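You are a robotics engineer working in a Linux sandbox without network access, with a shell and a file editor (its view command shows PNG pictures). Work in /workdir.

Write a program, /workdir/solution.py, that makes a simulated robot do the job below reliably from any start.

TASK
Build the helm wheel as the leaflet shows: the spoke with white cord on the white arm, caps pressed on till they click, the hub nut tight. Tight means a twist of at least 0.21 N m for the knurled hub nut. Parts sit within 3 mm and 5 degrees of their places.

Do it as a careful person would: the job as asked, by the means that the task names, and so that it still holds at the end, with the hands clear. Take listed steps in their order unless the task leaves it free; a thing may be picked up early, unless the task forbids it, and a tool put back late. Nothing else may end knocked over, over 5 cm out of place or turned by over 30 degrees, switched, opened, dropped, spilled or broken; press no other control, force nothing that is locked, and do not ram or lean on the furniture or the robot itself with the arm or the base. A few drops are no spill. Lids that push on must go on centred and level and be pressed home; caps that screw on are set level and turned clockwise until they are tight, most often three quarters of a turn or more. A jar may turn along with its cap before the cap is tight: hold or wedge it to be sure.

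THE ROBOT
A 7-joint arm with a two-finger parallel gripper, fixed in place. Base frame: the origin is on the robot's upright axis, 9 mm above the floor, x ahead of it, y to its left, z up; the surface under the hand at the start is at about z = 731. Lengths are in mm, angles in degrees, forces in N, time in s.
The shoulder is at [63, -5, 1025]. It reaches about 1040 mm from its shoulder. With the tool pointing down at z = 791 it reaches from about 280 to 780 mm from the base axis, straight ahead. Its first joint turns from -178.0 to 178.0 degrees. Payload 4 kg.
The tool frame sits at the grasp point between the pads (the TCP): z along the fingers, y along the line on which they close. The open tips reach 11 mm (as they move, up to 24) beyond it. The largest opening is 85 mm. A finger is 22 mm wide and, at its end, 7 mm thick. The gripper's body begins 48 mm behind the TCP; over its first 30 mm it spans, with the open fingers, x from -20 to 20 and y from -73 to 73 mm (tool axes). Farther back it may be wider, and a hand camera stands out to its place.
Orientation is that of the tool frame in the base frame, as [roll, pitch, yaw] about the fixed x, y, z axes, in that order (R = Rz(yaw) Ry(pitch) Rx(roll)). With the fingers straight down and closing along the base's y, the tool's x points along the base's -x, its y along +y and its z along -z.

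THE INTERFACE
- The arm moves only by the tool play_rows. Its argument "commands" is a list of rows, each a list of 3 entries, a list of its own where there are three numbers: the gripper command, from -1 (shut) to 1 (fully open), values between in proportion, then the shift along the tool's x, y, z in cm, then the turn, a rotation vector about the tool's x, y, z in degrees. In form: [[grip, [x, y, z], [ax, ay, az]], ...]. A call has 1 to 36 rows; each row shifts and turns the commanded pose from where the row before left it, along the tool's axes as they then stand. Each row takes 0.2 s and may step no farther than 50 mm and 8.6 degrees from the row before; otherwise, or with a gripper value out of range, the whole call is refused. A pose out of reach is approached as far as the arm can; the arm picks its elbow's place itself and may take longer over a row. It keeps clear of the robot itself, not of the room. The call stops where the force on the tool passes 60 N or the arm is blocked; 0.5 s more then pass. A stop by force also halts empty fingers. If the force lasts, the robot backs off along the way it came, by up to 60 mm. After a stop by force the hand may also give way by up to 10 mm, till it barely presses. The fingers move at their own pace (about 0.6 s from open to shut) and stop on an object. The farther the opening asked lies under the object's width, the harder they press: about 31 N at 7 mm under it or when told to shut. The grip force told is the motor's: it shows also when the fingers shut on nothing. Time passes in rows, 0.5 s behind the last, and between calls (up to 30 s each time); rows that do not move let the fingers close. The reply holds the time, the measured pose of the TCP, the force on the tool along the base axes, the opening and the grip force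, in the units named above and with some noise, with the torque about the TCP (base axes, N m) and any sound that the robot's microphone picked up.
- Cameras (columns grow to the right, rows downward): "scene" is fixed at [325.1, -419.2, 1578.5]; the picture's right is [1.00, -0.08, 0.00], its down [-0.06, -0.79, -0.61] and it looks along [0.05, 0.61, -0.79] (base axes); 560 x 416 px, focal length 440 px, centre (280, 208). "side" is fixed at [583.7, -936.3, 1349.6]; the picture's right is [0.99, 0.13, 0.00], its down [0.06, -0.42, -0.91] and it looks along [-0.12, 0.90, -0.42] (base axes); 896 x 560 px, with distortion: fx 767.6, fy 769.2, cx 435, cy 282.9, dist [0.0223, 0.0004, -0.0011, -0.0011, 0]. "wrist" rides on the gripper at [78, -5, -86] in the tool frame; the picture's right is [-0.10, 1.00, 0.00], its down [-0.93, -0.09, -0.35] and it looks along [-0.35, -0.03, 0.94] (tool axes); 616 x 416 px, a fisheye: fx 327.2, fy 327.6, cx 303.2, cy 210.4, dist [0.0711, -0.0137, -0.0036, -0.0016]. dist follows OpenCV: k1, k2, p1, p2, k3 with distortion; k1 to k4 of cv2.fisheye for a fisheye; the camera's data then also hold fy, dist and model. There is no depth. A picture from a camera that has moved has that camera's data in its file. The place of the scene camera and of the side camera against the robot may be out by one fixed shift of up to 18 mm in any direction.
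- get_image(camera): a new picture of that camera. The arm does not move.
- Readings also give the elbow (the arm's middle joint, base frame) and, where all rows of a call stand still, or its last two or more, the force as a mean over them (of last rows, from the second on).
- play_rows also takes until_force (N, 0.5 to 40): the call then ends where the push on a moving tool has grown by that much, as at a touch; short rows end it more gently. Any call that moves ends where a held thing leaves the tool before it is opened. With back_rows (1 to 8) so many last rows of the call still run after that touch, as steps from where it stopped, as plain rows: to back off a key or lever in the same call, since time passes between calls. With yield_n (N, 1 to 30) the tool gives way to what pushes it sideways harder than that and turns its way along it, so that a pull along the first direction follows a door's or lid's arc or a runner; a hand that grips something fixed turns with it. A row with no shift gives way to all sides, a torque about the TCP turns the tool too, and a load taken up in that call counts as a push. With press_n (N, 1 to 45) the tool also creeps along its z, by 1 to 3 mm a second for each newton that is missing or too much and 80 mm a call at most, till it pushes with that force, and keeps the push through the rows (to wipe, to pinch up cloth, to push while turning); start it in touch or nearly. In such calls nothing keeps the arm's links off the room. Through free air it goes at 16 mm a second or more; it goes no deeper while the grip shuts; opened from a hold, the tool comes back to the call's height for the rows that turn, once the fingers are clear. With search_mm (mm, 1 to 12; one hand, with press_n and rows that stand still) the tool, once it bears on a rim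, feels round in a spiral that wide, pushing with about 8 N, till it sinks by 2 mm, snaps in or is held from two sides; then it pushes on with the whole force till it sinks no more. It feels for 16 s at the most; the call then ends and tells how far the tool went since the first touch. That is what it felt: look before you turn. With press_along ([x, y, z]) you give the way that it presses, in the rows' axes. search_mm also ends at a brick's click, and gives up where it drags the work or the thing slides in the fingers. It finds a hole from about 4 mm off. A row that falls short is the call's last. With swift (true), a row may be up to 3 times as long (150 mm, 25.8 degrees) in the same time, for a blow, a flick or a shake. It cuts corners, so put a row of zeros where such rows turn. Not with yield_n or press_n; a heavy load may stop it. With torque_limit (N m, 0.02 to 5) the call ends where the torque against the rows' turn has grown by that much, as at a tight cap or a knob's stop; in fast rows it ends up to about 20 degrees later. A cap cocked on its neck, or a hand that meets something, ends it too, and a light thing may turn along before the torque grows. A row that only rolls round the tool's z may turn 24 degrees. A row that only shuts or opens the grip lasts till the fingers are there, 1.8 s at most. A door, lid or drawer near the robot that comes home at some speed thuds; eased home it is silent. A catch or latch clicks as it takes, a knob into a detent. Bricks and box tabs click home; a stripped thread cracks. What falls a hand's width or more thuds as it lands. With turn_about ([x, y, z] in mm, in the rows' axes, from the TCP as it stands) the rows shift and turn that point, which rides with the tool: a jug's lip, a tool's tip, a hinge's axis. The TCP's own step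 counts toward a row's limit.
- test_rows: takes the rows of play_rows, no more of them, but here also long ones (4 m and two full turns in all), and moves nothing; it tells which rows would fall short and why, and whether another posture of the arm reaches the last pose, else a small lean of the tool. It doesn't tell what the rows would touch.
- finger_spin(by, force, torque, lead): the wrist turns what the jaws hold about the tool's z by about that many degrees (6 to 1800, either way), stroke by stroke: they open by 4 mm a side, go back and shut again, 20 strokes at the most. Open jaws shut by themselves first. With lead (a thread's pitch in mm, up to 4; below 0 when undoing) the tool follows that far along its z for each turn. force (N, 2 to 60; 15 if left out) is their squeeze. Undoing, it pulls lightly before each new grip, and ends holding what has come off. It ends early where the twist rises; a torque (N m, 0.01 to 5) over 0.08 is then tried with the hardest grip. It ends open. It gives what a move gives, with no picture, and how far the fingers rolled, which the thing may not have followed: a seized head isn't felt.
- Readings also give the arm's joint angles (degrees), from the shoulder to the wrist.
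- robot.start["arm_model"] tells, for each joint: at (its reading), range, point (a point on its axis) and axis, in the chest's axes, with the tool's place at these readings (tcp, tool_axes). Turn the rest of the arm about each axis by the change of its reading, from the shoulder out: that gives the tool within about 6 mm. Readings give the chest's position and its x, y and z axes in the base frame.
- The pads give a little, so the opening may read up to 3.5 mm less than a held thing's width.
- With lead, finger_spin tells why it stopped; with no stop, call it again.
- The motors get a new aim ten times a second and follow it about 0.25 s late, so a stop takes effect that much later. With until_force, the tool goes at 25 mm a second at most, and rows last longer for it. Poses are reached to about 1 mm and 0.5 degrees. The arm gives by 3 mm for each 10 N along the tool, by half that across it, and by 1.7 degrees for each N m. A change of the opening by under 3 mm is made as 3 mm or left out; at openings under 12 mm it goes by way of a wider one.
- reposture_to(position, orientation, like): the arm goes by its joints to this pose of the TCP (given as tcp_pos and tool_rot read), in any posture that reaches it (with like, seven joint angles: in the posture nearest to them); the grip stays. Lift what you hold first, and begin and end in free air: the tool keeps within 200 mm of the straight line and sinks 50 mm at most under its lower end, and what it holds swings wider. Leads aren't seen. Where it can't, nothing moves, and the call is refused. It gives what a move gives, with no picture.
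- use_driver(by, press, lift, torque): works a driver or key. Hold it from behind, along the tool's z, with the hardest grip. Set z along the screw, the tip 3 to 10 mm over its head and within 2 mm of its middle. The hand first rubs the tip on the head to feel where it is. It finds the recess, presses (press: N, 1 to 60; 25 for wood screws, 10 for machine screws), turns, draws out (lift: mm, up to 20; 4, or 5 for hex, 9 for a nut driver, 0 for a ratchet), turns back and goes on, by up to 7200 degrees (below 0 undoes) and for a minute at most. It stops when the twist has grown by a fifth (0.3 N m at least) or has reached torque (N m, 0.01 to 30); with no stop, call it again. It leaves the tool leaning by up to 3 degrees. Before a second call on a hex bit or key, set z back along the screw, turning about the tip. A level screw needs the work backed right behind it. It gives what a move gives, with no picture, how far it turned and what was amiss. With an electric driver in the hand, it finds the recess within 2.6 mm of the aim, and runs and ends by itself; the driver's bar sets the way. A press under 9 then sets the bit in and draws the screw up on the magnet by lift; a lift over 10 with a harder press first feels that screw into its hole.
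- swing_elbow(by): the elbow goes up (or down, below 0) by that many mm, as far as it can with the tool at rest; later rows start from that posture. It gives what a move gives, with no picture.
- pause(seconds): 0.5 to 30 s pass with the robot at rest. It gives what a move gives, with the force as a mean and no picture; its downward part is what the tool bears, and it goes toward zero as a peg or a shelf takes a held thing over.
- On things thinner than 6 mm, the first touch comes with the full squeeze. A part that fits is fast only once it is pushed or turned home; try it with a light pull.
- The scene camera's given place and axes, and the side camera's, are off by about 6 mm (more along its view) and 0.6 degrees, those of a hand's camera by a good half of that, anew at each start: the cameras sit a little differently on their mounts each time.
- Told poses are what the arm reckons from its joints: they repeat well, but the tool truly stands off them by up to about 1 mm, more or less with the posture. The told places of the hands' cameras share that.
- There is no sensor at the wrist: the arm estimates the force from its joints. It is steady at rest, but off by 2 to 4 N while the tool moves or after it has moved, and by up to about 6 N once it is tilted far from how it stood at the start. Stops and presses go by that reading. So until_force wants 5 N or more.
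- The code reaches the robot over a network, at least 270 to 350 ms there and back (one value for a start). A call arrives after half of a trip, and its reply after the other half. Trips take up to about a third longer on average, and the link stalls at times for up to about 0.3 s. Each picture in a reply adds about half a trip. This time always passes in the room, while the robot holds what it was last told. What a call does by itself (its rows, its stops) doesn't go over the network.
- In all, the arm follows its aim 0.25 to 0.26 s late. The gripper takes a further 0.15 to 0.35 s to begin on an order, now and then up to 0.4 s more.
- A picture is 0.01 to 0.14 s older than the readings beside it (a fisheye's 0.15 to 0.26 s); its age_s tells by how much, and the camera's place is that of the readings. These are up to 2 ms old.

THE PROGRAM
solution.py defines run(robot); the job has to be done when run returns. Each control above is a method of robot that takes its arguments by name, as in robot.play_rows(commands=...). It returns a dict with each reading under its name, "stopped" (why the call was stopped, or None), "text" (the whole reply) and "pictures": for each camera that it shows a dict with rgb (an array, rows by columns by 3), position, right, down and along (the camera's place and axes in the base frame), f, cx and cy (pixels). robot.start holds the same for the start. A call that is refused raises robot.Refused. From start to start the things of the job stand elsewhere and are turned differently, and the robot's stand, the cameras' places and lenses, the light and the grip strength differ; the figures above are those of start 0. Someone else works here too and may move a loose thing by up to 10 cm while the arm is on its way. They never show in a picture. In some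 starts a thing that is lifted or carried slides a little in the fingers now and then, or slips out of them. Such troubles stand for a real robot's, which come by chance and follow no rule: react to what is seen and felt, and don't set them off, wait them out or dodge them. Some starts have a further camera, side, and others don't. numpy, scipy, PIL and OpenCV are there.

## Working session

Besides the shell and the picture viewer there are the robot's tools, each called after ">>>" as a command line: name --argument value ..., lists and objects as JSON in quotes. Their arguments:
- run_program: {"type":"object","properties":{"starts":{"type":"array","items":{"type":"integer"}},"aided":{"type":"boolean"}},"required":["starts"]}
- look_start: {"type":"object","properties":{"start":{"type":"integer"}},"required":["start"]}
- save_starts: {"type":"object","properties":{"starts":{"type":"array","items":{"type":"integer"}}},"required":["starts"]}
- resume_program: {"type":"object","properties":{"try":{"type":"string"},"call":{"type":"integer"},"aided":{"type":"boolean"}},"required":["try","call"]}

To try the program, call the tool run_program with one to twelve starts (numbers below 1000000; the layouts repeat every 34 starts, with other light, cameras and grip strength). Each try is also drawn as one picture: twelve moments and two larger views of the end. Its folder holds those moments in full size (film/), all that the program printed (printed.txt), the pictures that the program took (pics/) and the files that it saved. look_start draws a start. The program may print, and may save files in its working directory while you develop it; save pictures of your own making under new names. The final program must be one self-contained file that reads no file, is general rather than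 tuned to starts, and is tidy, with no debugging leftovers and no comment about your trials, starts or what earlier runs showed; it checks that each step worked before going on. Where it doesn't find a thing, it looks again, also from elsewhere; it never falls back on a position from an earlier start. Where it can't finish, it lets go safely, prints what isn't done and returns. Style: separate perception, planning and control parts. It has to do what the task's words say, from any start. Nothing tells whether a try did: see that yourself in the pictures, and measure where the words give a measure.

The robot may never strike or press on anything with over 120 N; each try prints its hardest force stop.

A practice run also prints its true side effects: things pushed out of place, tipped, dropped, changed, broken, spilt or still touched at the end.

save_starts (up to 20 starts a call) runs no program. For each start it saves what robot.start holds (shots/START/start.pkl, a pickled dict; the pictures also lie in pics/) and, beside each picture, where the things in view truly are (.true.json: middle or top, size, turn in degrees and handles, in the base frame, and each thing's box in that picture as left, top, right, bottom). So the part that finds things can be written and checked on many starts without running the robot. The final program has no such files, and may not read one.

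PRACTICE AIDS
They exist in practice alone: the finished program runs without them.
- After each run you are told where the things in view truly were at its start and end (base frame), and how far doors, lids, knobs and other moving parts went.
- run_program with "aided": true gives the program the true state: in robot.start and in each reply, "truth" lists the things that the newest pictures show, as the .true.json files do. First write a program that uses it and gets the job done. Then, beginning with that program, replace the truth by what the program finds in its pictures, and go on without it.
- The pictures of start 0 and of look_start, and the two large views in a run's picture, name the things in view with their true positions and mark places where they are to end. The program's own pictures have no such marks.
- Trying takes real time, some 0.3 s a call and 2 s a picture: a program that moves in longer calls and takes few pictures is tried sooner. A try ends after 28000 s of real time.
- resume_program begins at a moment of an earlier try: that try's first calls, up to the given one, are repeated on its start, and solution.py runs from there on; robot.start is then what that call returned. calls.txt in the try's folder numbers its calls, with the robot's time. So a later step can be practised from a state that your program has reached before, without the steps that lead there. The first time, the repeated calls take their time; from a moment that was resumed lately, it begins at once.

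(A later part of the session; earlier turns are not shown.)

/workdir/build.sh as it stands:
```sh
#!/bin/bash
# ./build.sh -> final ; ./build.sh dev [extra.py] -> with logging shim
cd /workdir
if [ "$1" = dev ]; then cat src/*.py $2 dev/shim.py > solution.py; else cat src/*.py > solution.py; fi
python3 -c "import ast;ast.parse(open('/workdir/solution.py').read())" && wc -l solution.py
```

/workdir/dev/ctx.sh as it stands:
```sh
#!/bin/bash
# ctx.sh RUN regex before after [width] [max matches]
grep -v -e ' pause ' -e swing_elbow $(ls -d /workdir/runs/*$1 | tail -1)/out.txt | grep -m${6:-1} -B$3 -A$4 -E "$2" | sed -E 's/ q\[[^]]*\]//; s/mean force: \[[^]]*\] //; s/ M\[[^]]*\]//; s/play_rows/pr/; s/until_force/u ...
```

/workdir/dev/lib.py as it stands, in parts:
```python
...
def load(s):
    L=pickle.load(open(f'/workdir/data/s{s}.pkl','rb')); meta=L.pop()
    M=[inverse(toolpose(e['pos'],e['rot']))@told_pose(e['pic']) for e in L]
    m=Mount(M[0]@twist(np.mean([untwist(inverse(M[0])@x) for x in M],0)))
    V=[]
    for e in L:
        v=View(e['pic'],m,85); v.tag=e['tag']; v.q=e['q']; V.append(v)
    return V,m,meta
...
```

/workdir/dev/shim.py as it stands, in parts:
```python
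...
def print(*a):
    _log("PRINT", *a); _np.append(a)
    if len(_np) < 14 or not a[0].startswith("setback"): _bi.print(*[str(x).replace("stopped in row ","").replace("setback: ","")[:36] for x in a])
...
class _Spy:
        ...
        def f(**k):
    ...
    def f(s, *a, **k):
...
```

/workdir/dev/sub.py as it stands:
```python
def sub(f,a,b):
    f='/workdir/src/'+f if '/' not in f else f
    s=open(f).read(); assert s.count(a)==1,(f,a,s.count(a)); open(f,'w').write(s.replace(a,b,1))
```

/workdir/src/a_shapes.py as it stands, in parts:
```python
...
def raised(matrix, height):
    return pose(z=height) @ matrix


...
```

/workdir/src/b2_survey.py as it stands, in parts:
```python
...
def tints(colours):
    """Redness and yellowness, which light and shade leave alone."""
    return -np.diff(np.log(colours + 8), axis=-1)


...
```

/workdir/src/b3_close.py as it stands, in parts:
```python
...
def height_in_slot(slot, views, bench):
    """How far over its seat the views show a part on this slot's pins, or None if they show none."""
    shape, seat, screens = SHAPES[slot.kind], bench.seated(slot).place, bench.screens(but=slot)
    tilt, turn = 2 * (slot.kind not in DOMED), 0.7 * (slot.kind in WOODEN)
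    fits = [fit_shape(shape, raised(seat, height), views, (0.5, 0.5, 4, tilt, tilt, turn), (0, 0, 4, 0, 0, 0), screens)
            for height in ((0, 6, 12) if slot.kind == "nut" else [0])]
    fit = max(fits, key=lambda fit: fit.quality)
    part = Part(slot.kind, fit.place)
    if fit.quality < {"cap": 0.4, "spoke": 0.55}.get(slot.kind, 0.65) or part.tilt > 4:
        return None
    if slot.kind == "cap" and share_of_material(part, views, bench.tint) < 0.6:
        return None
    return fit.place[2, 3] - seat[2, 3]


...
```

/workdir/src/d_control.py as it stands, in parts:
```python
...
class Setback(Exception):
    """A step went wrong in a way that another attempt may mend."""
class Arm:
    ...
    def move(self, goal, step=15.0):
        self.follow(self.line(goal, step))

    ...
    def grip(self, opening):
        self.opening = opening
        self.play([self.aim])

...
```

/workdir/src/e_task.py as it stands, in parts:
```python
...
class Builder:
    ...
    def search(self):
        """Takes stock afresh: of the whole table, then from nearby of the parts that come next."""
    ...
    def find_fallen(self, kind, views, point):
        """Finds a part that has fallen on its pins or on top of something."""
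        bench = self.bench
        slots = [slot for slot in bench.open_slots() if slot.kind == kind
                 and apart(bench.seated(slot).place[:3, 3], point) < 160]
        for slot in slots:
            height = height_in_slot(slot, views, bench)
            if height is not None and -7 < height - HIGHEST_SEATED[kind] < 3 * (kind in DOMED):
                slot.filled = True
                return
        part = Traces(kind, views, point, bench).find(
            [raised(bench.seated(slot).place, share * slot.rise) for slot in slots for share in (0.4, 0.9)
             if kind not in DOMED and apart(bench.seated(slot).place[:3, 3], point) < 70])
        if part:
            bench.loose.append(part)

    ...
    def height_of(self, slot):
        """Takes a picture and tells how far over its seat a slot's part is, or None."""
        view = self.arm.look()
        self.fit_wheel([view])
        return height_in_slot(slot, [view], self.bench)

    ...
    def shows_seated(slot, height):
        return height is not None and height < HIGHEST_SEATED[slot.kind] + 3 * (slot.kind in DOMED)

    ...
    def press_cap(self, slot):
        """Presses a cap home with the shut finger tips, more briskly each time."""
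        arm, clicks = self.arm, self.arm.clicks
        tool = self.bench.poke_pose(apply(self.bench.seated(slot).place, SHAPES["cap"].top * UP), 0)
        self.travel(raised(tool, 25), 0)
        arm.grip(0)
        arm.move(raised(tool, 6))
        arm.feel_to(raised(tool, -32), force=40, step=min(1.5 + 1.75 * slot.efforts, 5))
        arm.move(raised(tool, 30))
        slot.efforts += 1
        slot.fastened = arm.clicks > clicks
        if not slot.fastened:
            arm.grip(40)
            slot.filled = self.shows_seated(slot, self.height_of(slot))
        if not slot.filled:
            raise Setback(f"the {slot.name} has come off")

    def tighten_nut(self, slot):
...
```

```bash
cd /workdir && cat > tmp/t.py <<'E'
exec(open('/workdir/dev/lib.py').read())
D=sorted(sum((pickle.load(open(f'tmp/share{k}.pkl','rb')) for k in (0,1)),[]),key=lambda d:d['run'])
D=[d for d in D if len(d['cap'])>20 and d['q']>.4]
def ev(name,f):
    F=sorted((round(float(f(d)),2),d['run'][9:],len(d['pics'])) for d in D if d['filled']); E=sorted((round(float(f(d)),2),d['run'][9:],len(d['pics'])) for d in D if not d['filled'])
    print(name,len(F),len(E)); print('  F',*F[:7]); print('  E',*E[::-1][:7])
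ev('now',lambda d:d['share'])
for w,b in ((1,0),(1.4,0),(.6,0),(1,.15),(1,.3),(1.4,.2)):
    g=lambda c:tints(c)@[-w,1]+b*np.log(c[:,1]+8)
    ev(f'rel {w} {b}',lambda d:np.median(g(d['cap']))-np.median(g(d['wood'])))
for w,b,t in ((1,.15,.1),(1,.15,.15),(1,.3,.2)):
    g=lambda c:tints(c)@[-w,1]+b*np.log(c[:,1]+8)
    ev(f'share {w} {b} {t}',lambda d:np.mean(g(d['cap'])>np.median(g(d['wood']))+t))
E
python3 tmp/t.py
```

```text
now 522 216
  F (0.54, '34', 4) (0.58, '34', 4) (0.61, '25', 4) (0.61, '34', 4) (0.62, '34', 1) (0.63, '34', 4) (0.63, '34', 4)
  E (0.64, '47', 1) (0.58, '47', 1) (0.51, '25', 4) (0.49, '23', 4) (0.45, '11', 4) (0.44, '47', 1) (0.38, '28', 4)
rel 1 0 522 216
  F (0.02, '18', 4) (0.08, '25', 4) (0.1, '23', 4) (0.13, '20', 4) (0.17, '30', 4) (0.2, '20', 4) (0.2, '30', 4)
  E (0.39, '25', 4) (0.21, '23', 4) (0.17, '18', 4) (0.16, '23', 1) (0.15, '47', 1) (0.15, '20', 4) (0.15, '18', 4)
rel 1.4 0 522 216
  F (0.06, '18', 4) (0.06, '25', 4) (0.13, '23', 4) (0.15, '30', 4) (0.19, '20', 4) (0.25, '30', 4) (0.26, '26', 4)
  E (0.38, '25', 4) (0.26, '18', 4) (0.22, '20', 4) (0.19, '23', 4) (0.16, '18', 4) (0.15, '11', 4) (0.11, '47', 1)
rel 0.6 0 522 216
  F (0.01, '18', 4) (0.07, '20', 4) (0.08, '23', 4) (0.09, '25', 4) (0.14, '20', 4) (0.15, '18', 4) (0.17, '30', 4)
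  E (0.39, '25', 4) (0.26, '23', 4) (0.25, '55', 1) (0.2, '5', 1) (0.2, '47', 1) (0.19, '18', 4) (0.18, '23', 1)
rel 1 0.15 522 216
  F (0.1, '18', 4) (0.1, '23', 4) (0.1, '25', 4) (0.19, '20', 4) (0.19, '30', 4) (0.27, '30', 4) (0.28, '20', 4)
  E (0.35, '25', 4) (0.21, '18', 4) (0.16, '20', 4) (0.15, '23', 4) (0.14, '23', 1) (0.14, '11', 4) (0.12, '18', 4)
rel 1 0.3 522 216
  F (0.16, '25', 4) (0.17, '18', 4) (0.18, '23', 4) (0.28, '30', 4) (0.3, '20', 4) (0.3, '20', 4) (0.37, '34', 4)
  E (0.28, '18', 4) (0.26, '25', 4) (0.17, '11', 4) (0.15, '20', 4) (0.11, '26', 4) (0.09, '26', 4) (0.09, '24', 4)
rel 1.4 0.2 522 216
  F (0.12, '25', 4) (0.17, '18', 4) (0.18, '23', 4) (0.23, '30', 4) (0.28, '20', 4) (0.31, '20', 4) (0.35, '11', 4)
  E (0.34, '18', 4) (0.27, '25', 4) (0.21, '11', 4) (0.2, '20', 4) (0.12, '20', 4) (0.11, '23', 4) (0.11, '18', 4)
share 1 0.15 0.1 522 216
  F (0.46, '18', 4) (0.5, '25', 4) (0.51, '23', 4) (0.73, '47', 4) (0.74, '30', 4) (0.77, '30', 4) (0.81, '20', 4)
  E (0.6, '18', 4) (0.58, '25', 4) (0.57, '26', 4) (0.57, '23', 1) (0.57, '20', 4) (0.56, '23', 1) (0.56, '11', 4)
share 1 0.15 0.15 522 216
  F (0.13, '18', 4) (0.19, '23', 4) (0.28, '25', 4) (0.61, '25', 4) (0.67, '30', 4) (0.71, '20', 4) (0.71, '30', 4)
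  E (0.59, '18', 4) (0.57, '25', 4) (0.51, '20', 4) (0.5, '23', 4) (0.47, '18', 4) (0.47, '11', 4) (0.44, '28', 4)
share 1 0.3 0.2 522 216
  F (0.28, '25', 4) (0.35, '23', 4) (0.37, '18', 4) (0.61, '25', 4) (0.66, '30', 4) (0.7, '30', 4) (0.7, '30', 4)
  E (0.56, '18', 4) (0.52, '25', 4) (0.48, '11', 4) (0.45, '23', 4) (0.45, '20', 4) (0.4, '18', 4) (0.39, '28', 4)
```

```bash
cd /workdir && cat > tmp/t.py <<'E'
import re,glob,numpy as np
H=[];N=[]
for d in sorted(glob.glob('runs/01[345]*')):
    prev=None
    for l in open(d+'/out.txt'):
        m=re.search(r'^#\d+ .*\| t\S+ \[(\S+) (\S+) (\S+)\]',l)
        if not m: continue
        if 'until_force=40' in l: (H if 'snap' in l else N).append((round(float(m[3])-prev+6,1),d[5:]))
        prev=float(m[3])
H.sort(); print(len(H),H[:4],H[-4:],N)
E
python3 tmp/t.py; for s in runs/015*; do echo ${s:14} $(grep finger_spin $s/out.txt | sed -E 's/.*by=([0-9]+).*torque=([0-9.]+).* gap/\1 \2 /; s/q\[[^]]*\]//' | tail -2 | sed -E 's/ gf[0-9.]+//' | cut -c1-260); done | head -5; grep -c 'lower_into False' runs/015*/out.txt
```

```text
184 [(-1.8, '015_start33'), (-1.6, '015_start34'), (-1.6, '015_start34'), (-1.4, '013_start19')] [(0.5, '015_start55'), (0.6, '014_start20'), (0.7, '013_start16'), (0.7, '013_start16')] [(2.5, '013_start11')]
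33 1800 0.26 48.4 fingers rolled: 641.0 strokes: 6 stopped: the twist at the wrist rose to the torque asked for | STOP the twist at the wrist rose to the torque asked for 300 0.42 46.8 fingers rolled: 29.0 strokes: 2 stopped: the twist at the wrist rose to the torque asked for | STOP the twist at the wrist rose to the torque asked for
34 1800 0.26 47.5 fingers rolled: 632.0 strokes: 5 stopped: the twist at the wrist rose to the torque asked for | STOP the twist at the wrist rose to the torque asked for 300 0.42 47.5 fingers rolled: 1.0 strokes: 2 stopped: the twist at the wrist rose to the torque asked for | STOP the twist at the wrist rose to the torque asked for
35 1800 0.26 48.1 fingers rolled: 0.0 strokes: 2 stopped: the twist at the wrist rose to the torque asked for | STOP the twist at the wrist rose to the torque asked for 300 0.42 47.5 fingers rolled: 16.0 strokes: 2 stopped: the twist at the wrist rose to the torque asked for | STOP the twist at the wrist rose to the torque asked for
37 1800 0.26 47.1 fingers rolled: 2.0 strokes: 2 stopped: the twist at the wrist rose to the torque asked for | STOP the twist at the wrist rose to the torque asked for 300 0.42 47.1 fingers rolled: 1.0 strokes: 2 stopped: the twist at the wrist rose to the torque asked for | STOP the twist at the wrist rose to the torque asked for
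38 1800 0.26 48.3 fingers rolled: 730.0 strokes: 7 stopped: the twist at the wrist rose to the torque asked for | STOP the twist at the wrist rose to the torque asked for 300 0.42 47.1 fingers rolled: 1.0 strokes: 2 stopped: the twist at the wrist rose to the torque asked for | STOP the twist at the wrist rose to the torque asked for
runs/015_start33/out.txt:0
runs/015_start34/out.txt:0
runs/015_start35/out.txt:0
runs/015_start37/out.txt:1
runs/015_start38/out.txt:0
runs/015_start42/out.txt:1
runs/015_start43/out.txt:0
runs/015_start46/out.txt:0
runs/015_start47/out.txt:0
runs/015_start48/out.txt:0
runs/015_start55/out.txt:0
runs/015_start56/out.txt:1
```

```bash
cd /workdir && cat > tmp/e.py <<'E'
exec(open('/workdir/dev/sub.py').read())
T='src/e_task.py'
sub(T,'''        arm.move(raised(tool, 30))
        slot.efforts += 1
        slot.fastened = arm.clicks > clicks
        if not slot.fastened:
            arm.grip(40)
            slot.filled = self.shows_seated(slot, self.height_of(slot))
        if not slot.filled:
            raise Setback(f"the {slot.name} has come off")
''','''        slot.efforts += 1
        slot.fastened = arm.clicks > clicks
        slot.filled = slot.fastened or -4.5 < (arm.tool - tool)[2, 3] < 6.5
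        arm.move(raised(tool, 30))
        if not slot.filled:
            raise Setback(f"the {slot.name} is not felt on its pin")
''')
C='src/b3_close.py'
sub(C,"bench.tint) < 0.6:","bench.tint) < 0.38:")
sub(T,'''            height = height_in_slot(slot, views, bench)
            if height is not None and -7''','''            height = None if slot.efforts else height_in_slot(slot, views, bench)
            if height is not None and -7''')
E
python3 tmp/e.py; for s in runs/015*; do echo ${s:14} $(grep finger_spin $s/out.txt | sed -E 's/.*by=([0-9]+).*torque=([0-9.]+).*rolled: ([0-9]+)/\2:\3/; s/\.0 strokes: [0-9]+//; s/stopped: (.*) \| STOP.*/\1/; s/the twist at the wrist rose to the torque asked for/OK/' | cut -c1-100); done; for s in 37 42 56; do dev/ctx.sh 015_start$s 'lower_into False' 7 7 200; echo; done
```

```text
33 0.26:600 0.26:940 0.26:641 OK 0.42:29 OK
34 0.26:600 0.26:930 0.26:632 OK 0.42:1 OK
35 0.26:600 0.26:930 0.26:631 OK 0.26:0 OK 0.42:16 OK
37 0.26:600 0.26:860 0.26:693 OK 0.26:2 OK 0.42:1 OK
38 0.26:600 0.26:850 0.26:730 OK 0.42:1 OK
42 0.26:600 0.26:920 0.26:671 OK 0.42:1 OK
43 0.26:600 0.26:1030 0.26:516 OK 0.26:1 OK 0.42:1 OK
46 0.26:600 0.26:1000 0.26:542 OK 0.42:60 OK
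47 0.26:600 0.26:810 0.26:750 OK 0.26:2 OK 0.42:1 OK
48 0.26:600 0.26:910 0.26:640 OK 0.42:17 OK
55 0.26:600 0.26:860 0.26:710 OK 0.26:0 OK 0.42:21 OK
56 0.26:600 0.26:1030 0.26:525 OK 0.42:1 OK
== lower_into spoke 2 [-60.5  104.79   4.     0.     0.   120.  ] False (619s)
#223 PIC 49
   fit spoke pic 49 q 0.86 n 126 [-1.35  0.15 -0.66  0.02  3.71  0.5 ] 0.4s
   fit wheel pic 49 q 0.89 n 277 [ 0.42 -0.15  0.03  0.   -0.   -0.12] 0.0s
#224 pr n=1 g=0 d=[-2.1 0.6 4.0] | t514.5 [469.2 504.0 800.3] [-179.8 -19.5 54.4] F[-1.2 0.6 -0.5] gap20.1 gf41.6 
#225 pr uf=10 n=17 g=0 d=[-11.4 0.0 32.0] | t517.2 [469.2 503.4 793.1] [-179.8 -19.5 54.4] F[-0.2 0.0 0.6] gap20.1 gf41.2 stopped in row 10: the force on the tool changed by as much as was asked
#226 pr n=1 g=0 d=[4.1 0.0 -11.5] | t518.2 [468.7 503.3 805.1] [-179.8 -19.5 54.4] F[-1.5 1.3 1.0] gap20.1 gf42.0 
   -> lower_into False
== lower_into spoke 2 [-60.5  104.79   4.     0.     0.   120.  ] True (630s)
#228 PIC 50
   fit spoke pic 50 q 0.82 n 129 [ 0.28 -0.05  0.18  0.   -0.06 -0.02] 0.4s
   fit wheel pic 50 q 0.84 n 256 [ 0.02  0.02  0.12 -0.01  0.02 -0.15] 0.1s
#229 pr n=1 g=0 d=[-1.6 -0.1 4.9] | t521.4 [469.1 503.7 799.8] [-179.8 -19.4 54.4] F[-2.6 0.7 0.9] gap20.1 gf41.6 
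#230 pr uf=10 n=17 g=0 d=[-11.5 0.0 32.1] | t524.2 [469.3 503.6 793.1] [-179.8 -19.4 54.4] F[-1.0 0.2 1.2] gap20.1 gf41.9 stopped in row 10: the force on the tool changed by as much as was asked
#231 pr press_n=10.0 search_mm=4 press_along=[-0.3363053798888208 0.00024247298012988974 0.9417529573432137] n=3 g=0 d=[0.0 0.0 0.0] | t528.6 [468.7 503.3 768.3] [179.8 -18.4 54.5] F[-0.3 2.3 -0.8] ga

== lower_into spoke 1 [ 60.5  104.79   4.     0.     0.    60.  ] False (383s)
#122 PIC 30
   fit spoke pic 30 q 0.91 n 180 [-0.33 -0.18  0.1   0.   -0.04  0.17] 0.1s
   fit wheel pic 30 q 0.89 n 644 [-0.22  0.46 -0.12 -0.03 -0.05  0.3 ] 0.1s
#123 pr n=1 g=0 d=[-0.5 1.1 5.1] | t297.5 [538.8 365.0 809.6] [-180.0 0.0 -170.2] F[0.6 0.4 0.8] gap19.9 gf34.7 
#124 pr uf=10 n=17 g=0 d=[0.0 0.1 34.0] | t300.3 [538.5 363.8 804.2] [-180.0 0.0 -170.2] F[-0.2 -1.0 0.6] gap19.9 gf34.9 stopped in row 10: the force on the tool changed by as much as was asked
#125 pr n=1 g=0 d=[0.0 0.0 -10.3] | t301.3 [538.4 364.7 814.9] [179.9 0.0 -170.2] F[0.6 0.3 0.8] gap19.9 gf35.1 
   -> lower_into False
== lower_into spoke 1 [ 60.5  104.79   4.     0.     0.    60.  ] True (392s)
#127 PIC 31
   fit spoke pic 31 q 0.92 n 183 [ 0.05 -0.03  0.05 -0.   -0.01 -0.11] 0.1s
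   fit wheel pic 31 q 0.88 n 657 [-0.04  0.12 -0.3  -0.02 -0.05  0.2 ] 0.1s
#128 pr n=1 g=0 d=[0.1 -0.3 5.1] | t304.4 [538.2 363.2 809.6] [-180.0 0.0 -169.7] F[0.4 0.5 0.7] gap19.9 gf35.1 
#129 pr uf=10 n=17 g=0 d=[0.0 0.1 34.0] | t308.6 [537.9 363.8 778.7] [-179.9 0.0 -169.6] F[-3.2 -0.2 6.8] gap19.9 gf34.7 
   -> lower_into True

== lower_into cap 3 [-60.5  104.79  24.     0.     0.   150.  ] False (1487s)
#524 PIC 93
   fit cap pic 93 q 0.93 n 40 [-0.39  0.08 -0.02  0.   -0.   -0.  ] 0.2s
   fit wheel pic 93 q 0.81 n 1307 [-0.03  0.17 -0.39  0.04  0.18  0.01] 0.2s
#525 pr n=1 g=0 d=[-0.2 1.1 4.6] | t1205.9 [557.7 88.5 805.2] [180.0 0.1 -128.3] F[-0.1 0.5 0.0] gap15.6 gf33.4 
#526 pr uf=10 n=9 g=0 d=[0.0 0.0 14.0] | t1208.6 [558.1 88.6 800.3] [-179.9 0.1 -128.3] F[-1.6 -0.1 -1.0] gap15.6 gf32.3 stopped in row 9: the force on the tool changed by as much as was asked
#527 pr n=1 g=0 d=[0.0 0.0 -10.1] | t1209.6 [557.7 89.1 810.1] [-179.9 0.1 -128.3] F[-0.4 0.6 -2.0] gap15.6 gf33.7 
   -> lower_into False
== lower_into cap 3 [-60.5  104.79  24.     0.     0.   150.  ] True (1500s)
#529 PIC 94
   fit cap pic 94 q 0.97 n 40 [ 0.28 -0.07 -0.05  0.   -0.   -0.  ] 0.1s
   fit wheel pic 94 q 0.83 n 1309 [ 0.13 -0.04 -0.28  0.04  0.2   0.01] 0.2s
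#530 pr n=1 g=0 d=[0.6 0.0 4.8] | t1212.8 [556.8 87.8 805.1] [180.0 0.1 -128.3] F[-0.3 1.1 0.5] gap15.6 gf33.5 
#531 pr uf=10 n=9 g=0 d=[0.0 0.0 14.0] | t1215.9 [557.0 87.7 795.4] [180.0 0.1 -128.3] F[-0.5 -0.4 1.7] gap16.1 gf33.2 stopped in row 9: the force on the tool changed by as much as was asked
   -> lower_into True
```

```bash
cd /workdir && grep -ho 'heard: [a-z, ]*' runs/01[345]*/out.txt | sed 's/ stopped.*//' | sort | uniq -c; ./build.sh dev dev/x_drop.py
```

```text
    185 heard: snap
      1 heard: snap 
      1 heard: thud stops so far
2250 solution.py
```

>>> run_program --starts '[18,23,28,29,36,39,40,41,44,45,49,50]' --aided true

```text
start 18: the program ran to its end; ended at 2745 s after 1156 calls; force stops 0; side effects: none; picture: runs/016_start18/film.png
truly, at the start (base frame, mm): wheel frame middle [474.0, 81.0, 763.0], turned 103.0 degrees; king spoke middle [414.0, 497.0, 746.0], turned -86.0 degrees; spoke middle [284.0, 424.0, 746.0], turned 85.0 degrees; spoke middle [327.0, 421.0, 746.0], turned -99.0 degrees; spoke middle [382.0, 408.0, 746.0], turned -86.0 degrees; spoke middle [423.0, -242.0, 746.0], turned -102.0 degrees; spoke middle [648.0, -225.0, 746.0], turned -180.0 degrees; rim piece middle [473.0, -384.0, 746.0], turned 106.0 degrees; rim piece middle [304.0, -248.0, 746.0], turned 100.0 degrees; rim piece middle [490.0, 385.0, 746.0], turned 125.0 degrees; rim piece middle [553.0, -375.0, 746.0], turned 95.0 degrees; rim piece middle [611.0, 454.0, 746.0], turned -80.0 degrees; rim piece middle [691.0, -369.0, 746.0], turned -75.0 degrees; hub plate middle [356.0, -446.0, 744.0], turned -180.0 degrees; pin cap middle [273.0, -43.0, 743.0], turned 30.0 degrees; pin cap middle [387.0, -167.0, 743.0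], turned 33.0 degrees
truly, at the end (base frame, mm): 
5: the held thing left the tool; the
test drop spoke
28: the held thing left the tool; th
4: the held thing left the tool; the
test drop rim
test drop cap
test drop plate
test drop nut
the fingers missed the nut
the fingers missed the nut
the fingers missed the nut
the fingers missed the nut
the wheel is built

start 23: the program ran to its end; ended at 2224 s after 883 calls; force stops 0; side effects: none; picture: runs/016_start23/film.png
truly, at the start (base frame, mm): wheel frame middle [356.0, 351.0, 762.0], turned -101.0 degrees; king spoke middle [19.0, 589.0, 745.0], turned -49.0 degrees; spoke middle [-32.0, 545.0, 745.0], turned -61.0 degrees; spoke middle [94.0, 678.0, 745.0], turned 131.0 degrees; spoke middle [36.0, 635.0, 745.0], turned -49.0 degrees; spoke middle [109.0, 452.0, 745.0], turned -140.0 degrees; spoke middle [153.0, 777.0, 745.0], turned -16.0 degrees; rim piece middle [422.0, 51.0, 745.0], turned -57.0 degrees; rim piece middle [471.0, 105.0, 745.0], turned -31.0 degrees; rim piece middle [520.0, 150.0, 745.0], turned -36.0 degrees; rim piece middle [548.0, 217.0, 745.0], turned -53.0 degrees; rim piece middle [611.0, 270.0, 745.0], turned -52.0 degrees; rim piece middle [667.0, 351.0, 745.0], turned -178.0 degrees; hub plate middle [785.0, 184.0, 743.0], turned 51.0 degrees; pin cap middle [541.0, -49.0, 742.0], turned -161.0 degrees; pin cap middle [572.0, 57.0, 742.0], turned 131.0 degrees
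truly, at the end (base frame, mm): wheel frame middle [356.0, 351.0, 762.0], turned -102.0 degrees; king spoke middle [334.0, 242.0, 749.0], turned -102.0 degrees; spoke middle [251.0, 316.0, 749.0], turned -161.0 degrees; spoke middle [439.0, 277.0, 749.0], turned -42.0 degrees; spoke middle [273.0, 425.0, 749.0], turned 139.0 degrees; spoke middle [462.0, 386.0, 749.0], turned 18.0 degrees; spoke middle [378.0, 460.0, 749.0], turned 78.0 degrees; rim piece middle [242.0, 374.0, 749.0], turned 78.0 degrees; rim piece middle [279.0, 264.0, 749.0], turned 138.0 degrees; rim piece middle [319.0, 462.0, 749.0], turned 18.0 degrees; rim piece middle [434.0, 438.0, 749.0], turned 138.0 degrees; rim piece middle [392.0, 241.0, 749.0], turned -162.0 degrees; rim piece middle [470.0, 328.0, 749.0], turned -102.0 degrees; hub plate middle [356.0, 351.0, 767.0], turned 104.0 degrees; pin cap middle [241.0, 313.0, 766.0], turned -113.0 degrees; pin cap middle [332.0, 232.0, 766.0], turned 179.0 degrees
test drop spoke
the spoke does not lie as it did
test drop rim
test drop cap
the cap 3 is not felt on its pin
test drop plate
test drop nut
the wheel is built

start 28: the program ran to its end; ended at 2344 s after 1009 calls; force stops 0; side effects: none; picture: runs/016_start28/film.png
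truly, at the start (base frame, mm): wheel frame middle [404.0, 363.0, 770.0], turned -169.0 degrees; king spoke middle [538.0, 89.0, 753.0], turned 127.0 degrees; spoke middle [25.0, 568.0, 753.0], turned -62.0 degrees; spoke middle [103.0, 564.0, 753.0], turned -64.0 degrees; spoke middle [161.0, 597.0, 753.0], turned -67.0 degrees; spoke middle [374.0, 734.0, 753.0], turned 115.0 degrees; spoke middle [282.0, 533.0, 753.0], turned 39.0 degrees; rim piece middle [479.0, 52.0, 753.0], turned -47.0 degrees; rim piece middle [210.0, 657.0, 753.0], turned 108.0 degrees; rim piece middle [574.0, 141.0, 753.0], turned -59.0 degrees; rim piece middle [617.0, 194.0, 753.0], turned -56.0 degrees; rim piece middle [694.0, 204.0, 753.0], turned -47.0 degrees; rim piece middle [785.0, 330.0, 753.0], turned 169.0 degrees; hub plate middle [763.0, 112.0, 751.0], turned -45.0 degrees; pin cap middle [675.0, 30.0, 750.0], turned 101.0 degrees; pin cap middle [522.0, -29.0, 750.0], turned 124.0 degrees
truly, at the end (base frame, mm): wheel frame middle [405.0, 363.0, 770.0], turned -169.0 degrees; king spoke middle [295.0, 342.0, 757.0], turned -170.0 degrees; spoke middle [477.0, 279.0, 757.0], turned -49.0 degrees; spoke middle [368.0, 258.0, 757.0], turned -109.0 degrees; spoke middle [514.0, 384.0, 757.0], turned 11.0 degrees; spoke middle [332.0, 447.0, 757.0], turned 130.0 degrees; spoke middle [442.0, 468.0, 757.0], turned 70.0 degrees; rim piece middle [316.0, 287.0, 757.0], turned 131.0 degrees; rim piece middle [294.0, 401.0, 757.0], turned 71.0 degrees; rim piece middle [427.0, 249.0, 757.0], turned -169.0 degrees; rim piece middle [383.0, 477.0, 757.0], turned 10.0 degrees; rim piece middle [515.0, 325.0, 757.0], turned -108.0 degrees; rim piece middle [493.0, 439.0, 757.0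], turned -49.0 degrees; hub plate middle [405.0, 364.0, 775.0], turned -33.0 degrees; pin cap middle [524.0, 386.0, 775.0], turned -97.0 degrees; pin cap middle [365.0, 249.0, 775.0], turned 165.0 degrees
test drop spoke
3: the held thing left the tool; the
the rim does not lie as it did
test drop rim
test drop cap
the cap 3 is not felt on its pin
test drop plate
test drop nut
the fingers missed the nut
not done: hub nut

start 29: the program ran to its end; ended at 2414 s after 962 calls; force stops 0; side effects: none; picture: runs/016_start29/film.png
truly, at the start (base frame, mm): wheel frame middle [404.0, 16.0, 771.0], turned 81.0 degrees; king spoke middle [625.0, 414.0, 754.0], turned -110.0 degrees; spoke middle [804.0, -201.0, 754.0], turned -25.0 degrees; spoke middle [277.0, 310.0, 754.0], turned -94.0 degrees; spoke middle [647.0, -178.0, 754.0], turned 95.0 degrees; spoke middle [520.0, -283.0, 754.0], turned -63.0 degrees; spoke middle [552.0, 263.0, 754.0], turned 171.0 degrees; rim piece middle [366.0, -276.0, 754.0], turned -70.0 degrees; rim piece middle [425.0, 429.0, 754.0], turned 117.0 degrees; rim piece middle [376.0, -493.0, 754.0], turned -89.0 degrees; rim piece middle [510.0, 416.0, 754.0], turned 100.0 degrees; rim piece middle [649.0, 34.0, 754.0], turned 103.0 degrees; rim piece middle [303.0, 456.0, 754.0], turned 105.0 degrees; hub plate middle [709.0, -356.0, 752.0], turned -64.0 degrees; pin cap middle [610.0, -455.0, 751.0], turned -59.0 degrees; pin cap middle [438.0, -340.0, 751.0], turned 118.0 degrees
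truly, at the end (base frame, mm): wheel frame middle [450.0, 24.0, 771.0], turned 79.0 degrees; king spoke middle [472.0, 133.0, 758.0], turned 79.0 degrees; spoke middle [555.0, 61.0, 758.0], turned 19.0 degrees; spoke middle [345.0, -12.0, 758.0], turned -161.0 degrees; spoke middle [534.0, -49.0, 758.0], turned -41.0 degrees; spoke middle [429.0, -85.0, 758.0], turned -101.0 degrees; spoke middle [366.0, 98.0, 758.0], turned 139.0 degrees; rim piece middle [373.0, -63.0, 758.0], turned 139.0 degrees; rim piece middle [527.0, 112.0, 758.0], turned -41.0 degrees; rim piece middle [336.0, 46.0, 758.0], turned 79.0 degrees; rim piece middle [565.0, 2.0, 758.0], turned -101.0 degrees; rim piece middle [488.0, -86.0, 758.0], turned -161.0 degrees; rim piece middle [413.0, 135.0, 758.0], turned 19.0 degrees; hub plate middle [450.0, 25.0, 776.0], turned -51.0 degrees; pin cap middle [474.0, 143.0, 775.0], turned -85.0 degrees; pin cap middle [336.0, -15.0, 775.0], turned -178.0 degrees
test drop spoke
test drop rim
test drop cap
test drop plate
test drop nut
the nut does not lie as it did
the wheel is built

start 36: the program ran to its end; ended at 1924 s after 876 calls; force stops 0; side effects: none; picture: runs/016_start36/film.png
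truly, at the start (base frame, mm): wheel frame middle [497.0, 53.0, 774.0], turned 101.0 degrees; king spoke middle [594.0, 314.0, 757.0], turned 89.0 degrees; spoke middle [296.0, 220.0, 757.0], turned 103.0 degrees; spoke middle [503.0, -310.0, 757.0], turned -72.0 degrees; spoke middle [443.0, 315.0, 757.0], turned -105.0 degrees; spoke middle [727.0, -305.0, 757.0], turned 11.0 degrees; spoke middle [498.0, 311.0, 757.0], turned -95.0 degrees; rim piece middle [344.0, -370.0, 757.0], turned -41.0 degrees; rim piece middle [570.0, -168.0, 757.0], turned 166.0 degrees; rim piece middle [441.0, -454.0, 757.0], turned -178.0 degrees; rim piece middle [360.0, 344.0, 757.0], turned -102.0 degrees; rim piece middle [574.0, -343.0, 757.0], turned -78.0 degrees; rim piece middle [697.0, 335.0, 757.0], turned 162.0 degrees; hub plate middle [558.0, -483.0, 755.0], turned -6.0 degrees; pin cap middle [514.0, -608.0, 754.0], turned -10.0 degrees; pin cap middle [360.0, -494.0, 754.0], turned -74.0 degrees
truly, at the end (base frame, mm): wheel frame middle [482.0, 54.0, 774.0], turned 101.0 degrees; king spoke middle [460.0, 163.0, 761.0], turned 101.0 degrees; spoke middle [504.0, -55.0, 761.0], turned -79.0 degrees; spoke middle [398.0, -19.0, 761.0], turned -139.0 degrees; spoke middle [376.0, 90.0, 761.0], turned 161.0 degrees; spoke middle [588.0, 19.0, 761.0], turned -18.0 degrees; spoke middle [565.0, 128.0, 761.0], turned 42.0 degrees; rim piece middle [405.0, 142.0, 761.0], turned 41.0 degrees; rim piece middle [368.0, 31.0, 761.0], turned -79.0 degrees; rim piece middle [445.0, -56.0, 761.0], turned 161.0 degrees; rim piece middle [559.0, -34.0, 761.0], turned -139.0 degrees; rim piece middle [596.0, 78.0, 761.0], turned -78.0 degrees; rim piece middle [519.0, 165.0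, 761.0], turned -19.0 degrees; hub plate middle [558.0, -483.0, 755.0], turned -6.0 degrees; pin cap middle [458.0, 173.0, 778.0], turned 0.0 degrees; pin cap middle [391.0, -26.0, 778.0], turned -3.0 degrees
test drop spoke
test drop rim
test drop cap
the cap 2 does not go on
not done: cap 5, hub plate, hub nut

start 39: the program ran to its end; ended at 2415 s after 982 calls; force stops 0; side effects: none; picture: runs/016_start39/film.png
truly, at the start (base frame, mm): wheel frame middle [370.0, 354.0, 763.0], turned 105.0 degrees; king spoke middle [294.0, 718.0, 746.0], turned -60.0 degrees; spoke middle [86.0, 481.0, 746.0], turned -56.0 degrees; spoke middle [521.0, 206.0, 746.0], turned -165.0 degrees; spoke middle [51.0, 461.0, 746.0], turned 128.0 degrees; spoke middle [735.0, 15.0, 746.0], turned -156.0 degrees; spoke middle [209.0, 653.0, 746.0], turned -48.0 degrees; rim piece middle [466.0, 31.0, 746.0], turned -48.0 degrees; rim piece middle [548.0, 32.0, 746.0], turned -66.0 degrees; rim piece middle [651.0, 96.0, 746.0], turned -85.0 degrees; rim piece middle [132.0, 656.0, 746.0], turned 120.0 degrees; rim piece middle [130.0, 541.0, 746.0], turned -48.0 degrees; rim piece middle [674.0, 299.0, 746.0], turned 19.0 degrees; hub plate middle [830.0, 166.0, 744.0], turned 120.0 degrees; pin cap middle [651.0, -115.0, 743.0], turned 114.0 degrees; pin cap middle [691.0, -77.0, 743.0], turned 76.0 degrees
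truly, at the end (base frame, mm): wheel frame middle [363.0, 361.0, 763.0], turned 106.0 degrees; king spoke middle [333.0, 467.0, 750.0], turned 106.0 degrees; spoke middle [285.0, 281.0, 750.0], turned -134.0 degrees; spoke middle [393.0, 253.0, 750.0], turned -74.0 degrees; spoke middle [441.0, 440.0, 750.0], turned 46.0 degrees; spoke middle [471.0, 333.0, 750.0], turned -14.0 degrees; spoke middle [256.0, 388.0, 750.0], turned 166.0 degrees; rim piece middle [251.0, 329.0, 750.0], turned 105.0 degrees; rim piece middle [447.0, 279.0, 750.0], turned -134.0 degrees; rim piece middle [334.0, 248.0, 750.0], turned 166.0 degrees; rim piece middle [279.0, 442.0, 750.0], turned 46.0 degrees; rim piece middle [475.0, 392.0, 750.0], turned -74.0 degrees; rim piece middle [392.0, 474.0, 750.0], turned -14.0 degrees; hub plate middle [363.0, 361.0, 768.0], turned -178.0 degrees; pin cap middle [279.0, 274.0, 767.0], turned 175.0 degrees; pin cap middle [396.0, 244.0, 767.0], turned 151.0 degrees
test drop spoke
test drop rim
12: the held thing left the tool; th
test drop cap
test drop plate
test drop nut
7: the held thing left the tool; the
the wheel is built

start 40: the program ran to its end; ended at 2744 s after 1123 calls; force stops 0; side effects: none; picture: runs/016_start40/film.png
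truly, at the start (base frame, mm): wheel frame middle [349.0, 461.0, 759.0], turned -50.0 degrees; king spoke middle [193.0, 602.0, 742.0], turned -132.0 degrees; spoke middle [358.0, 198.0, 742.0], turned -132.0 degrees; spoke middle [757.0, 80.0, 742.0], turned 87.0 degrees; spoke middle [622.0, 13.0, 742.0], turned -30.0 degrees; spoke middle [680.0, 312.0, 742.0], turned -130.0 degrees; spoke middle [165.0, 373.0, 742.0], turned 116.0 degrees; rim piece middle [385.0, 58.0, 742.0], turned -45.0 degrees; rim piece middle [506.0, 155.0, 742.0], turned 65.0 degrees; rim piece middle [78.0, 540.0, 742.0], turned -59.0 degrees; rim piece middle [313.0, 808.0, 742.0], turned -38.0 degrees; rim piece middle [-15.0, 700.0, 742.0], turned -30.0 degrees; rim piece middle [201.0, 690.0, 742.0], turned -120.0 degrees; hub plate middle [665.0, 160.0, 740.0], turned -53.0 degrees; pin cap middle [245.0, 206.0, 739.0], turned -153.0 degrees; pin cap middle [505.0, -41.0, 739.0], turned 133.0 degrees
truly, at the end (base frame, mm): wheel frame middle [327.0, 453.0, 759.0], turned -48.0 degrees; king spoke middle [401.0, 370.0, 746.0], turned -48.0 degrees; spoke middle [362.0, 558.0, 746.0], turned 72.0 degrees; spoke middle [435.0, 476.0, 746.0], turned 12.0 degrees; spoke middle [253.0, 536.0, 746.0], turned 132.0 degrees; spoke middle [218.0, 430.0, 746.0], turned -169.0 degrees; spoke middle [292.0, 347.0, 746.0], turned -108.0 degrees; rim piece middle [350.0, 338.0, 746.0], turned -168.0 degrees; rim piece middle [438.0, 416.0, 746.0], turned -108.0 degrees; rim piece middle [240.0, 376.0, 746.0], turned 132.0 degrees; rim piece middle [304.0, 566.0, 746.0], turned 11.0 degrees; rim piece middle [217.0, 489.0, 746.0], turned 71.0 degrees; rim piece middle [414.0, 530.0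, 746.0], turned -48.0 degrees; hub plate middle [327.0, 453.0, 764.0], turned 36.0 degrees; pin cap middle [247.0, 543.0, 763.0], turned 145.0 degrees; pin cap middle [289.0, 338.0, 763.0], turned -156.0 degrees
test drop spoke
the rim does not lie as it did
test drop rim
3: the held thing left the tool; the
test drop cap
test drop plate
test drop nut
the fingers missed the nut
the fingers missed the nut
the fingers met something
the fingers missed the nut
the fingers missed the nut
the fingers met something
the wheel is built

start 41: the program ran to its end; ended at 2021 s after 840 calls; force stops 0; side effects: none; picture: runs/016_start41/film.png
truly, at the start (base frame, mm): wheel frame middle [392.0, 352.0, 769.0], turned -36.0 degrees; king spoke middle [103.0, 557.0, 752.0], turned 15.0 degrees; spoke middle [18.0, 491.0, 752.0], turned -27.0 degrees; spoke middle [717.0, -26.0, 752.0], turned 23.0 degrees; spoke middle [672.0, 178.0, 752.0], turned -40.0 degrees; spoke middle [137.0, 663.0, 752.0], turned 145.0 degrees; spoke middle [201.0, 686.0, 752.0], turned -30.0 degrees; rim piece middle [458.0, 84.0, 752.0], turned -50.0 degrees; rim piece middle [147.0, 315.0, 752.0], turned 144.0 degrees; rim piece middle [511.0, 181.0, 752.0], turned -60.0 degrees; rim piece middle [305.0, 694.0, 752.0], turned 159.0 degrees; rim piece middle [602.0, 280.0, 752.0], turned -150.0 degrees; rim piece middle [824.0, 339.0, 752.0], turned 35.0 degrees; hub plate middle [872.0, 181.0, 750.0], turned -41.0 degrees; pin cap middle [617.0, 31.0, 749.0], turned 13.0 degrees; pin cap middle [591.0, 104.0, 749.0], turned -4.0 degrees
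truly, at the end (base frame, mm): wheel frame middle [391.0, 358.0, 769.0], turned -36.0 degrees; king spoke middle [481.0, 293.0, 756.0], turned -36.0 degrees; spoke middle [290.0, 313.0, 756.0], turned -156.0 degrees; spoke middle [493.0, 403.0, 756.0], turned 24.0 degrees; spoke middle [379.0, 247.0, 756.0], turned -96.0 degrees; spoke middle [404.0, 469.0, 756.0], turned 84.0 degrees; spoke middle [302.0, 424.0, 756.0], turned 144.0 degrees; rim piece middle [345.0, 465.0, 756.0], turned -156.0 degrees; rim piece middle [276.0, 370.0, 756.0], turned 83.0 degrees; rim piece middle [507.0, 345.0, 756.0], turned -96.0 degrees; rim piece middle [323.0, 265.0, 756.0], turned 144.0 degrees; rim piece middle [439.0, 252.0, 756.0], turned -156.0 degrees; rim piece middle [460.0, 452.0, 756.0], turned -36.0 degrees; hub plate middle [391.0, 359.0, 774.0], turned 52.0 degrees; pin cap middle [404.0, 479.0, 773.0], turned -53.0 degrees; pin cap middle [378.0, 238.0, 773.0], turned 35.0 degrees
test drop spoke
test drop rim
test drop cap
test drop plate
test drop nut
the wheel is built

start 44: the program ran to its end; ended at 2153 s after 851 calls; force stops 0; side effects: none; picture: runs/016_start44/film.png
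truly, at the start (base frame, mm): wheel frame middle [328.0, 317.0, 759.0], turned 142.0 degrees; king spoke middle [691.0, 348.0, 742.0], turned -151.0 degrees; spoke middle [-37.0, 460.0, 742.0], turned -47.0 degrees; spoke middle [19.0, 492.0, 742.0], turned 123.0 degrees; spoke middle [116.0, 536.0, 742.0], turned -34.0 degrees; spoke middle [642.0, -40.0, 742.0], turned -55.0 degrees; spoke middle [141.0, 594.0, 742.0], turned -39.0 degrees; rim piece middle [519.0, 73.0, 742.0], turned 6.0 degrees; rim piece middle [651.0, 241.0, 742.0], turned -39.0 degrees; rim piece middle [551.0, 163.0, 742.0], turned -52.0 degrees; rim piece middle [601.0, 200.0, 742.0], turned -42.0 degrees; rim piece middle [219.0, 613.0, 742.0], turned -26.0 degrees; rim piece middle [257.0, 684.0, 742.0], turned -30.0 degrees; hub plate middle [697.0, 95.0, 740.0], turned -139.0 degrees; pin cap middle [600.0, -81.0, 739.0], turned 64.0 degrees; pin cap middle [426.0, 109.0, 739.0], turned -155.0 degrees
truly, at the end (base frame, mm): wheel frame middle [331.0, 307.0, 759.0], turned 142.0 degrees; king spoke middle [243.0, 375.0, 746.0], turned 143.0 degrees; spoke middle [228.0, 265.0, 746.0], turned -157.0 degrees; spoke middle [345.0, 418.0, 746.0], turned 83.0 degrees; spoke middle [419.0, 239.0, 746.0], turned -37.0 degrees; spoke middle [316.0, 197.0, 746.0], turned -98.0 degrees; spoke middle [434.0, 350.0, 746.0], turned 22.0 degrees; rim piece middle [260.0, 215.0, 746.0], turned 142.0 degrees; rim piece middle [447.0, 292.0, 746.0], turned -98.0 degrees; rim piece middle [375.0, 200.0, 746.0], turned -158.0 degrees; rim piece middle [286.0, 415.0, 746.0], turned 22.0 degrees; rim piece middle [402.0, 400.0, 746.0], turned 142.0 degrees; rim piece middle [216.0, 323.0, 746.0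], turned 82.0 degrees; hub plate middle [331.0, 308.0, 764.0], turned -90.0 degrees; pin cap middle [219.0, 261.0, 763.0], turned 130.0 degrees; pin cap middle [235.0, 381.0, 763.0], turned -177.0 degrees
test drop spoke
the rim does not lie as it did
test drop rim
test drop cap
test drop plate
test drop nut
the wheel is built

start 45: the program ran to its end; ended at 2187 s after 863 calls; force stops 0; side effects: none; picture: runs/016_start45/film.png
truly, at the start (base frame, mm): wheel frame middle [397.0, 235.0, 759.0], turned 20.0 degrees; king spoke middle [608.0, 404.0, 742.0], turned 133.0 degrees; spoke middle [17.0, 515.0, 742.0], turned -43.0 degrees; spoke middle [103.0, 515.0, 742.0], turned -33.0 degrees; spoke middle [163.0, 570.0, 742.0], turned -22.0 degrees; spoke middle [228.0, 650.0, 742.0], turned -37.0 degrees; spoke middle [807.0, 317.0, 742.0], turned -142.0 degrees; rim piece middle [543.0, 9.0, 742.0], turned -60.0 degrees; rim piece middle [703.0, 189.0, 742.0], turned 124.0 degrees; rim piece middle [612.0, 19.0, 742.0], turned 137.0 degrees; rim piece middle [644.0, 136.0, 742.0], turned -59.0 degrees; rim piece middle [348.0, 771.0, 742.0], turned -31.0 degrees; rim piece middle [293.0, 469.0, 742.0], turned 59.0 degrees; hub plate middle [801.0, 112.0, 740.0], turned -118.0 degrees; pin cap middle [714.0, -67.0, 739.0], turned -86.0 degrees; pin cap middle [673.0, -138.0, 739.0], turned -2.0 degrees
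truly, at the end (base frame, mm): wheel frame middle [397.0, 234.0, 759.0], turned 20.0 degrees; king spoke middle [502.0, 272.0, 746.0], turned 20.0 degrees; spoke middle [416.0, 344.0, 746.0], turned 80.0 degrees; spoke middle [311.0, 305.0, 746.0], turned 140.0 degrees; spoke middle [378.0, 124.0, 746.0], turned -100.0 degrees; spoke middle [292.0, 196.0, 746.0], turned -160.0 degrees; spoke middle [482.0, 162.0, 746.0], turned -40.0 degrees; rim piece middle [282.0, 254.0, 746.0], turned 80.0 degrees; rim piece middle [512.0, 214.0, 746.0], turned -100.0 degrees; rim piece middle [437.0, 125.0, 746.0], turned -160.0 degrees; rim piece middle [471.0, 323.0, 746.0], turned -40.0 degrees; rim piece middle [322.0, 145.0, 746.0], turned 140.0 degrees; rim piece middle [357.0, 343.0, 746.0], turned 20.0 degrees; hub plate middle [397.0, 235.0, 764.0], turned -124.0 degrees; pin cap middle [376.0, 115.0, 763.0], turned -36.0 degrees; pin cap middle [490.0, 156.0, 763.0], turned 124.0 degrees
test drop spoke
the spoke does not lie as it did
test drop rim
test drop cap
test drop plate
test drop nut
the wheel is built

start 49: the program ran to its end; ended at 2190 s after 880 calls; force stops 0; side effects: none; picture: runs/016_start49/film.png
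truly, at the start (base frame, mm): wheel frame middle [340.0, 345.0, 776.0], turned -48.0 degrees; king spoke middle [584.0, 87.0, 759.0], turned 128.0 degrees; spoke middle [-77.0, 529.0, 759.0], turned 159.0 degrees; spoke middle [65.0, 396.0, 759.0], turned -27.0 degrees; spoke middle [462.0, 44.0, 759.0], turned 164.0 degrees; spoke middle [171.0, 539.0, 759.0], turned -51.0 degrees; spoke middle [414.0, 541.0, 759.0], turned -31.0 degrees; rim piece middle [89.0, 454.0, 759.0], turned 145.0 degrees; rim piece middle [624.0, -57.0, 759.0], turned -139.0 degrees; rim piece middle [733.0, 271.0, 759.0], turned 11.0 degrees; rim piece middle [611.0, 207.0, 759.0], turned 131.0 degrees; rim piece middle [770.0, 37.0, 759.0], turned 48.0 degrees; rim piece middle [222.0, 739.0, 759.0], turned -52.0 degrees; hub plate middle [706.0, 137.0, 757.0], turned -53.0 degrees; pin cap middle [376.0, 143.0, 756.0], turned 179.0 degrees; pin cap middle [558.0, -10.0, 756.0], turned -153.0 degrees
truly, at the end (base frame, mm): wheel frame middle [344.0, 336.0, 776.0], turned -49.0 degrees; king spoke middle [417.0, 252.0, 763.0], turned -49.0 degrees; spoke middle [454.0, 358.0, 763.0], turned 11.0 degrees; spoke middle [271.0, 420.0, 763.0], turned 131.0 degrees; spoke middle [308.0, 230.0, 763.0], turned -109.0 degrees; spoke middle [235.0, 314.0, 763.0], turned -169.0 degrees; spoke middle [380.0, 441.0, 763.0], turned 71.0 degrees; rim piece middle [234.0, 373.0, 763.0], turned 71.0 degrees; rim piece middle [366.0, 221.0, 763.0], turned -168.0 degrees; rim piece middle [322.0, 450.0, 763.0], turned 11.0 degrees; rim piece middle [455.0, 298.0, 763.0], turned -109.0 degrees; rim piece middle [257.0, 259.0, 763.0], turned 131.0 degrees; rim piece middle [432.0, 412.0, 763.0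], turned -49.0 degrees; hub plate middle [345.0, 336.0, 781.0], turned -34.0 degrees; pin cap middle [226.0, 312.0, 781.0], turned -170.0 degrees; pin cap middle [305.0, 221.0, 781.0], turned -113.0 degrees
test drop spoke
test drop rim
test drop cap
5: the held thing left the tool; the
test drop nut
the wheel is built

start 50: the program ran to its end; ended at 2093 s after 858 calls; force stops 0; side effects: none; picture: runs/016_start50/film.png
truly, at the start (base frame, mm): wheel frame middle [392.0, 32.0, 760.0], turned 22.0 degrees; king spoke middle [405.0, 425.0, 743.0], turned 160.0 degrees; spoke middle [685.0, -343.0, 743.0], turned 90.0 degrees; spoke middle [354.0, -266.0, 743.0], turned -106.0 degrees; spoke middle [295.0, -196.0, 743.0], turned 80.0 degrees; spoke middle [572.0, -1.0, 743.0], turned -82.0 degrees; spoke middle [519.0, 428.0, 743.0], turned -71.0 degrees; rim piece middle [621.0, 444.0, 743.0], turned 96.0 degrees; rim piece middle [518.0, 213.0, 743.0], turned -173.0 degrees; rim piece middle [313.0, 213.0, 743.0], turned 172.0 degrees; rim piece middle [633.0, -196.0, 743.0], turned -160.0 degrees; rim piece middle [481.0, -162.0, 743.0], turned 1.0 degrees; rim piece middle [262.0, 490.0, 743.0], turned 79.0 degrees; hub plate middle [400.0, -417.0, 741.0], turned 4.0 degrees; pin cap middle [517.0, -361.0, 740.0], turned 172.0 degrees; pin cap middle [442.0, -312.0, 740.0], turned -101.0 degrees
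truly, at the end (base frame, mm): wheel frame middle [430.0, 178.0, 760.0], turned 21.0 degrees; king spoke middle [534.0, 218.0, 747.0], turned 21.0 degrees; spoke middle [412.0, 68.0, 747.0], turned -99.0 degrees; spoke middle [517.0, 108.0, 747.0], turned -39.0 degrees; spoke middle [326.0, 138.0, 747.0], turned -159.0 degrees; spoke middle [447.0, 288.0, 747.0], turned 81.0 degrees; spoke middle [343.0, 248.0, 747.0], turned 141.0 degrees; rim piece middle [503.0, 269.0, 747.0], turned -39.0 degrees; rim piece middle [356.0, 88.0, 747.0], turned 141.0 degrees; rim piece middle [315.0, 196.0, 747.0], turned 81.0 degrees; rim piece middle [471.0, 69.0, 747.0], turned -159.0 degrees; rim piece middle [545.0, 159.0, 747.0], turned -99.0 degrees; rim piece middle [388.0, 287.0, 747.0], turned 21.0 degrees; hub plate middle [430.0, 178.0, 765.0], turned 85.0 degrees; pin cap middle [524.0, 102.0, 764.0], turned -32.0 degrees; pin cap middle [336.0, 255.0, 764.0], turned -65.0 degrees
test drop spoke
test drop rim
test drop cap
test drop plate
test drop nut
the wheel is built
```

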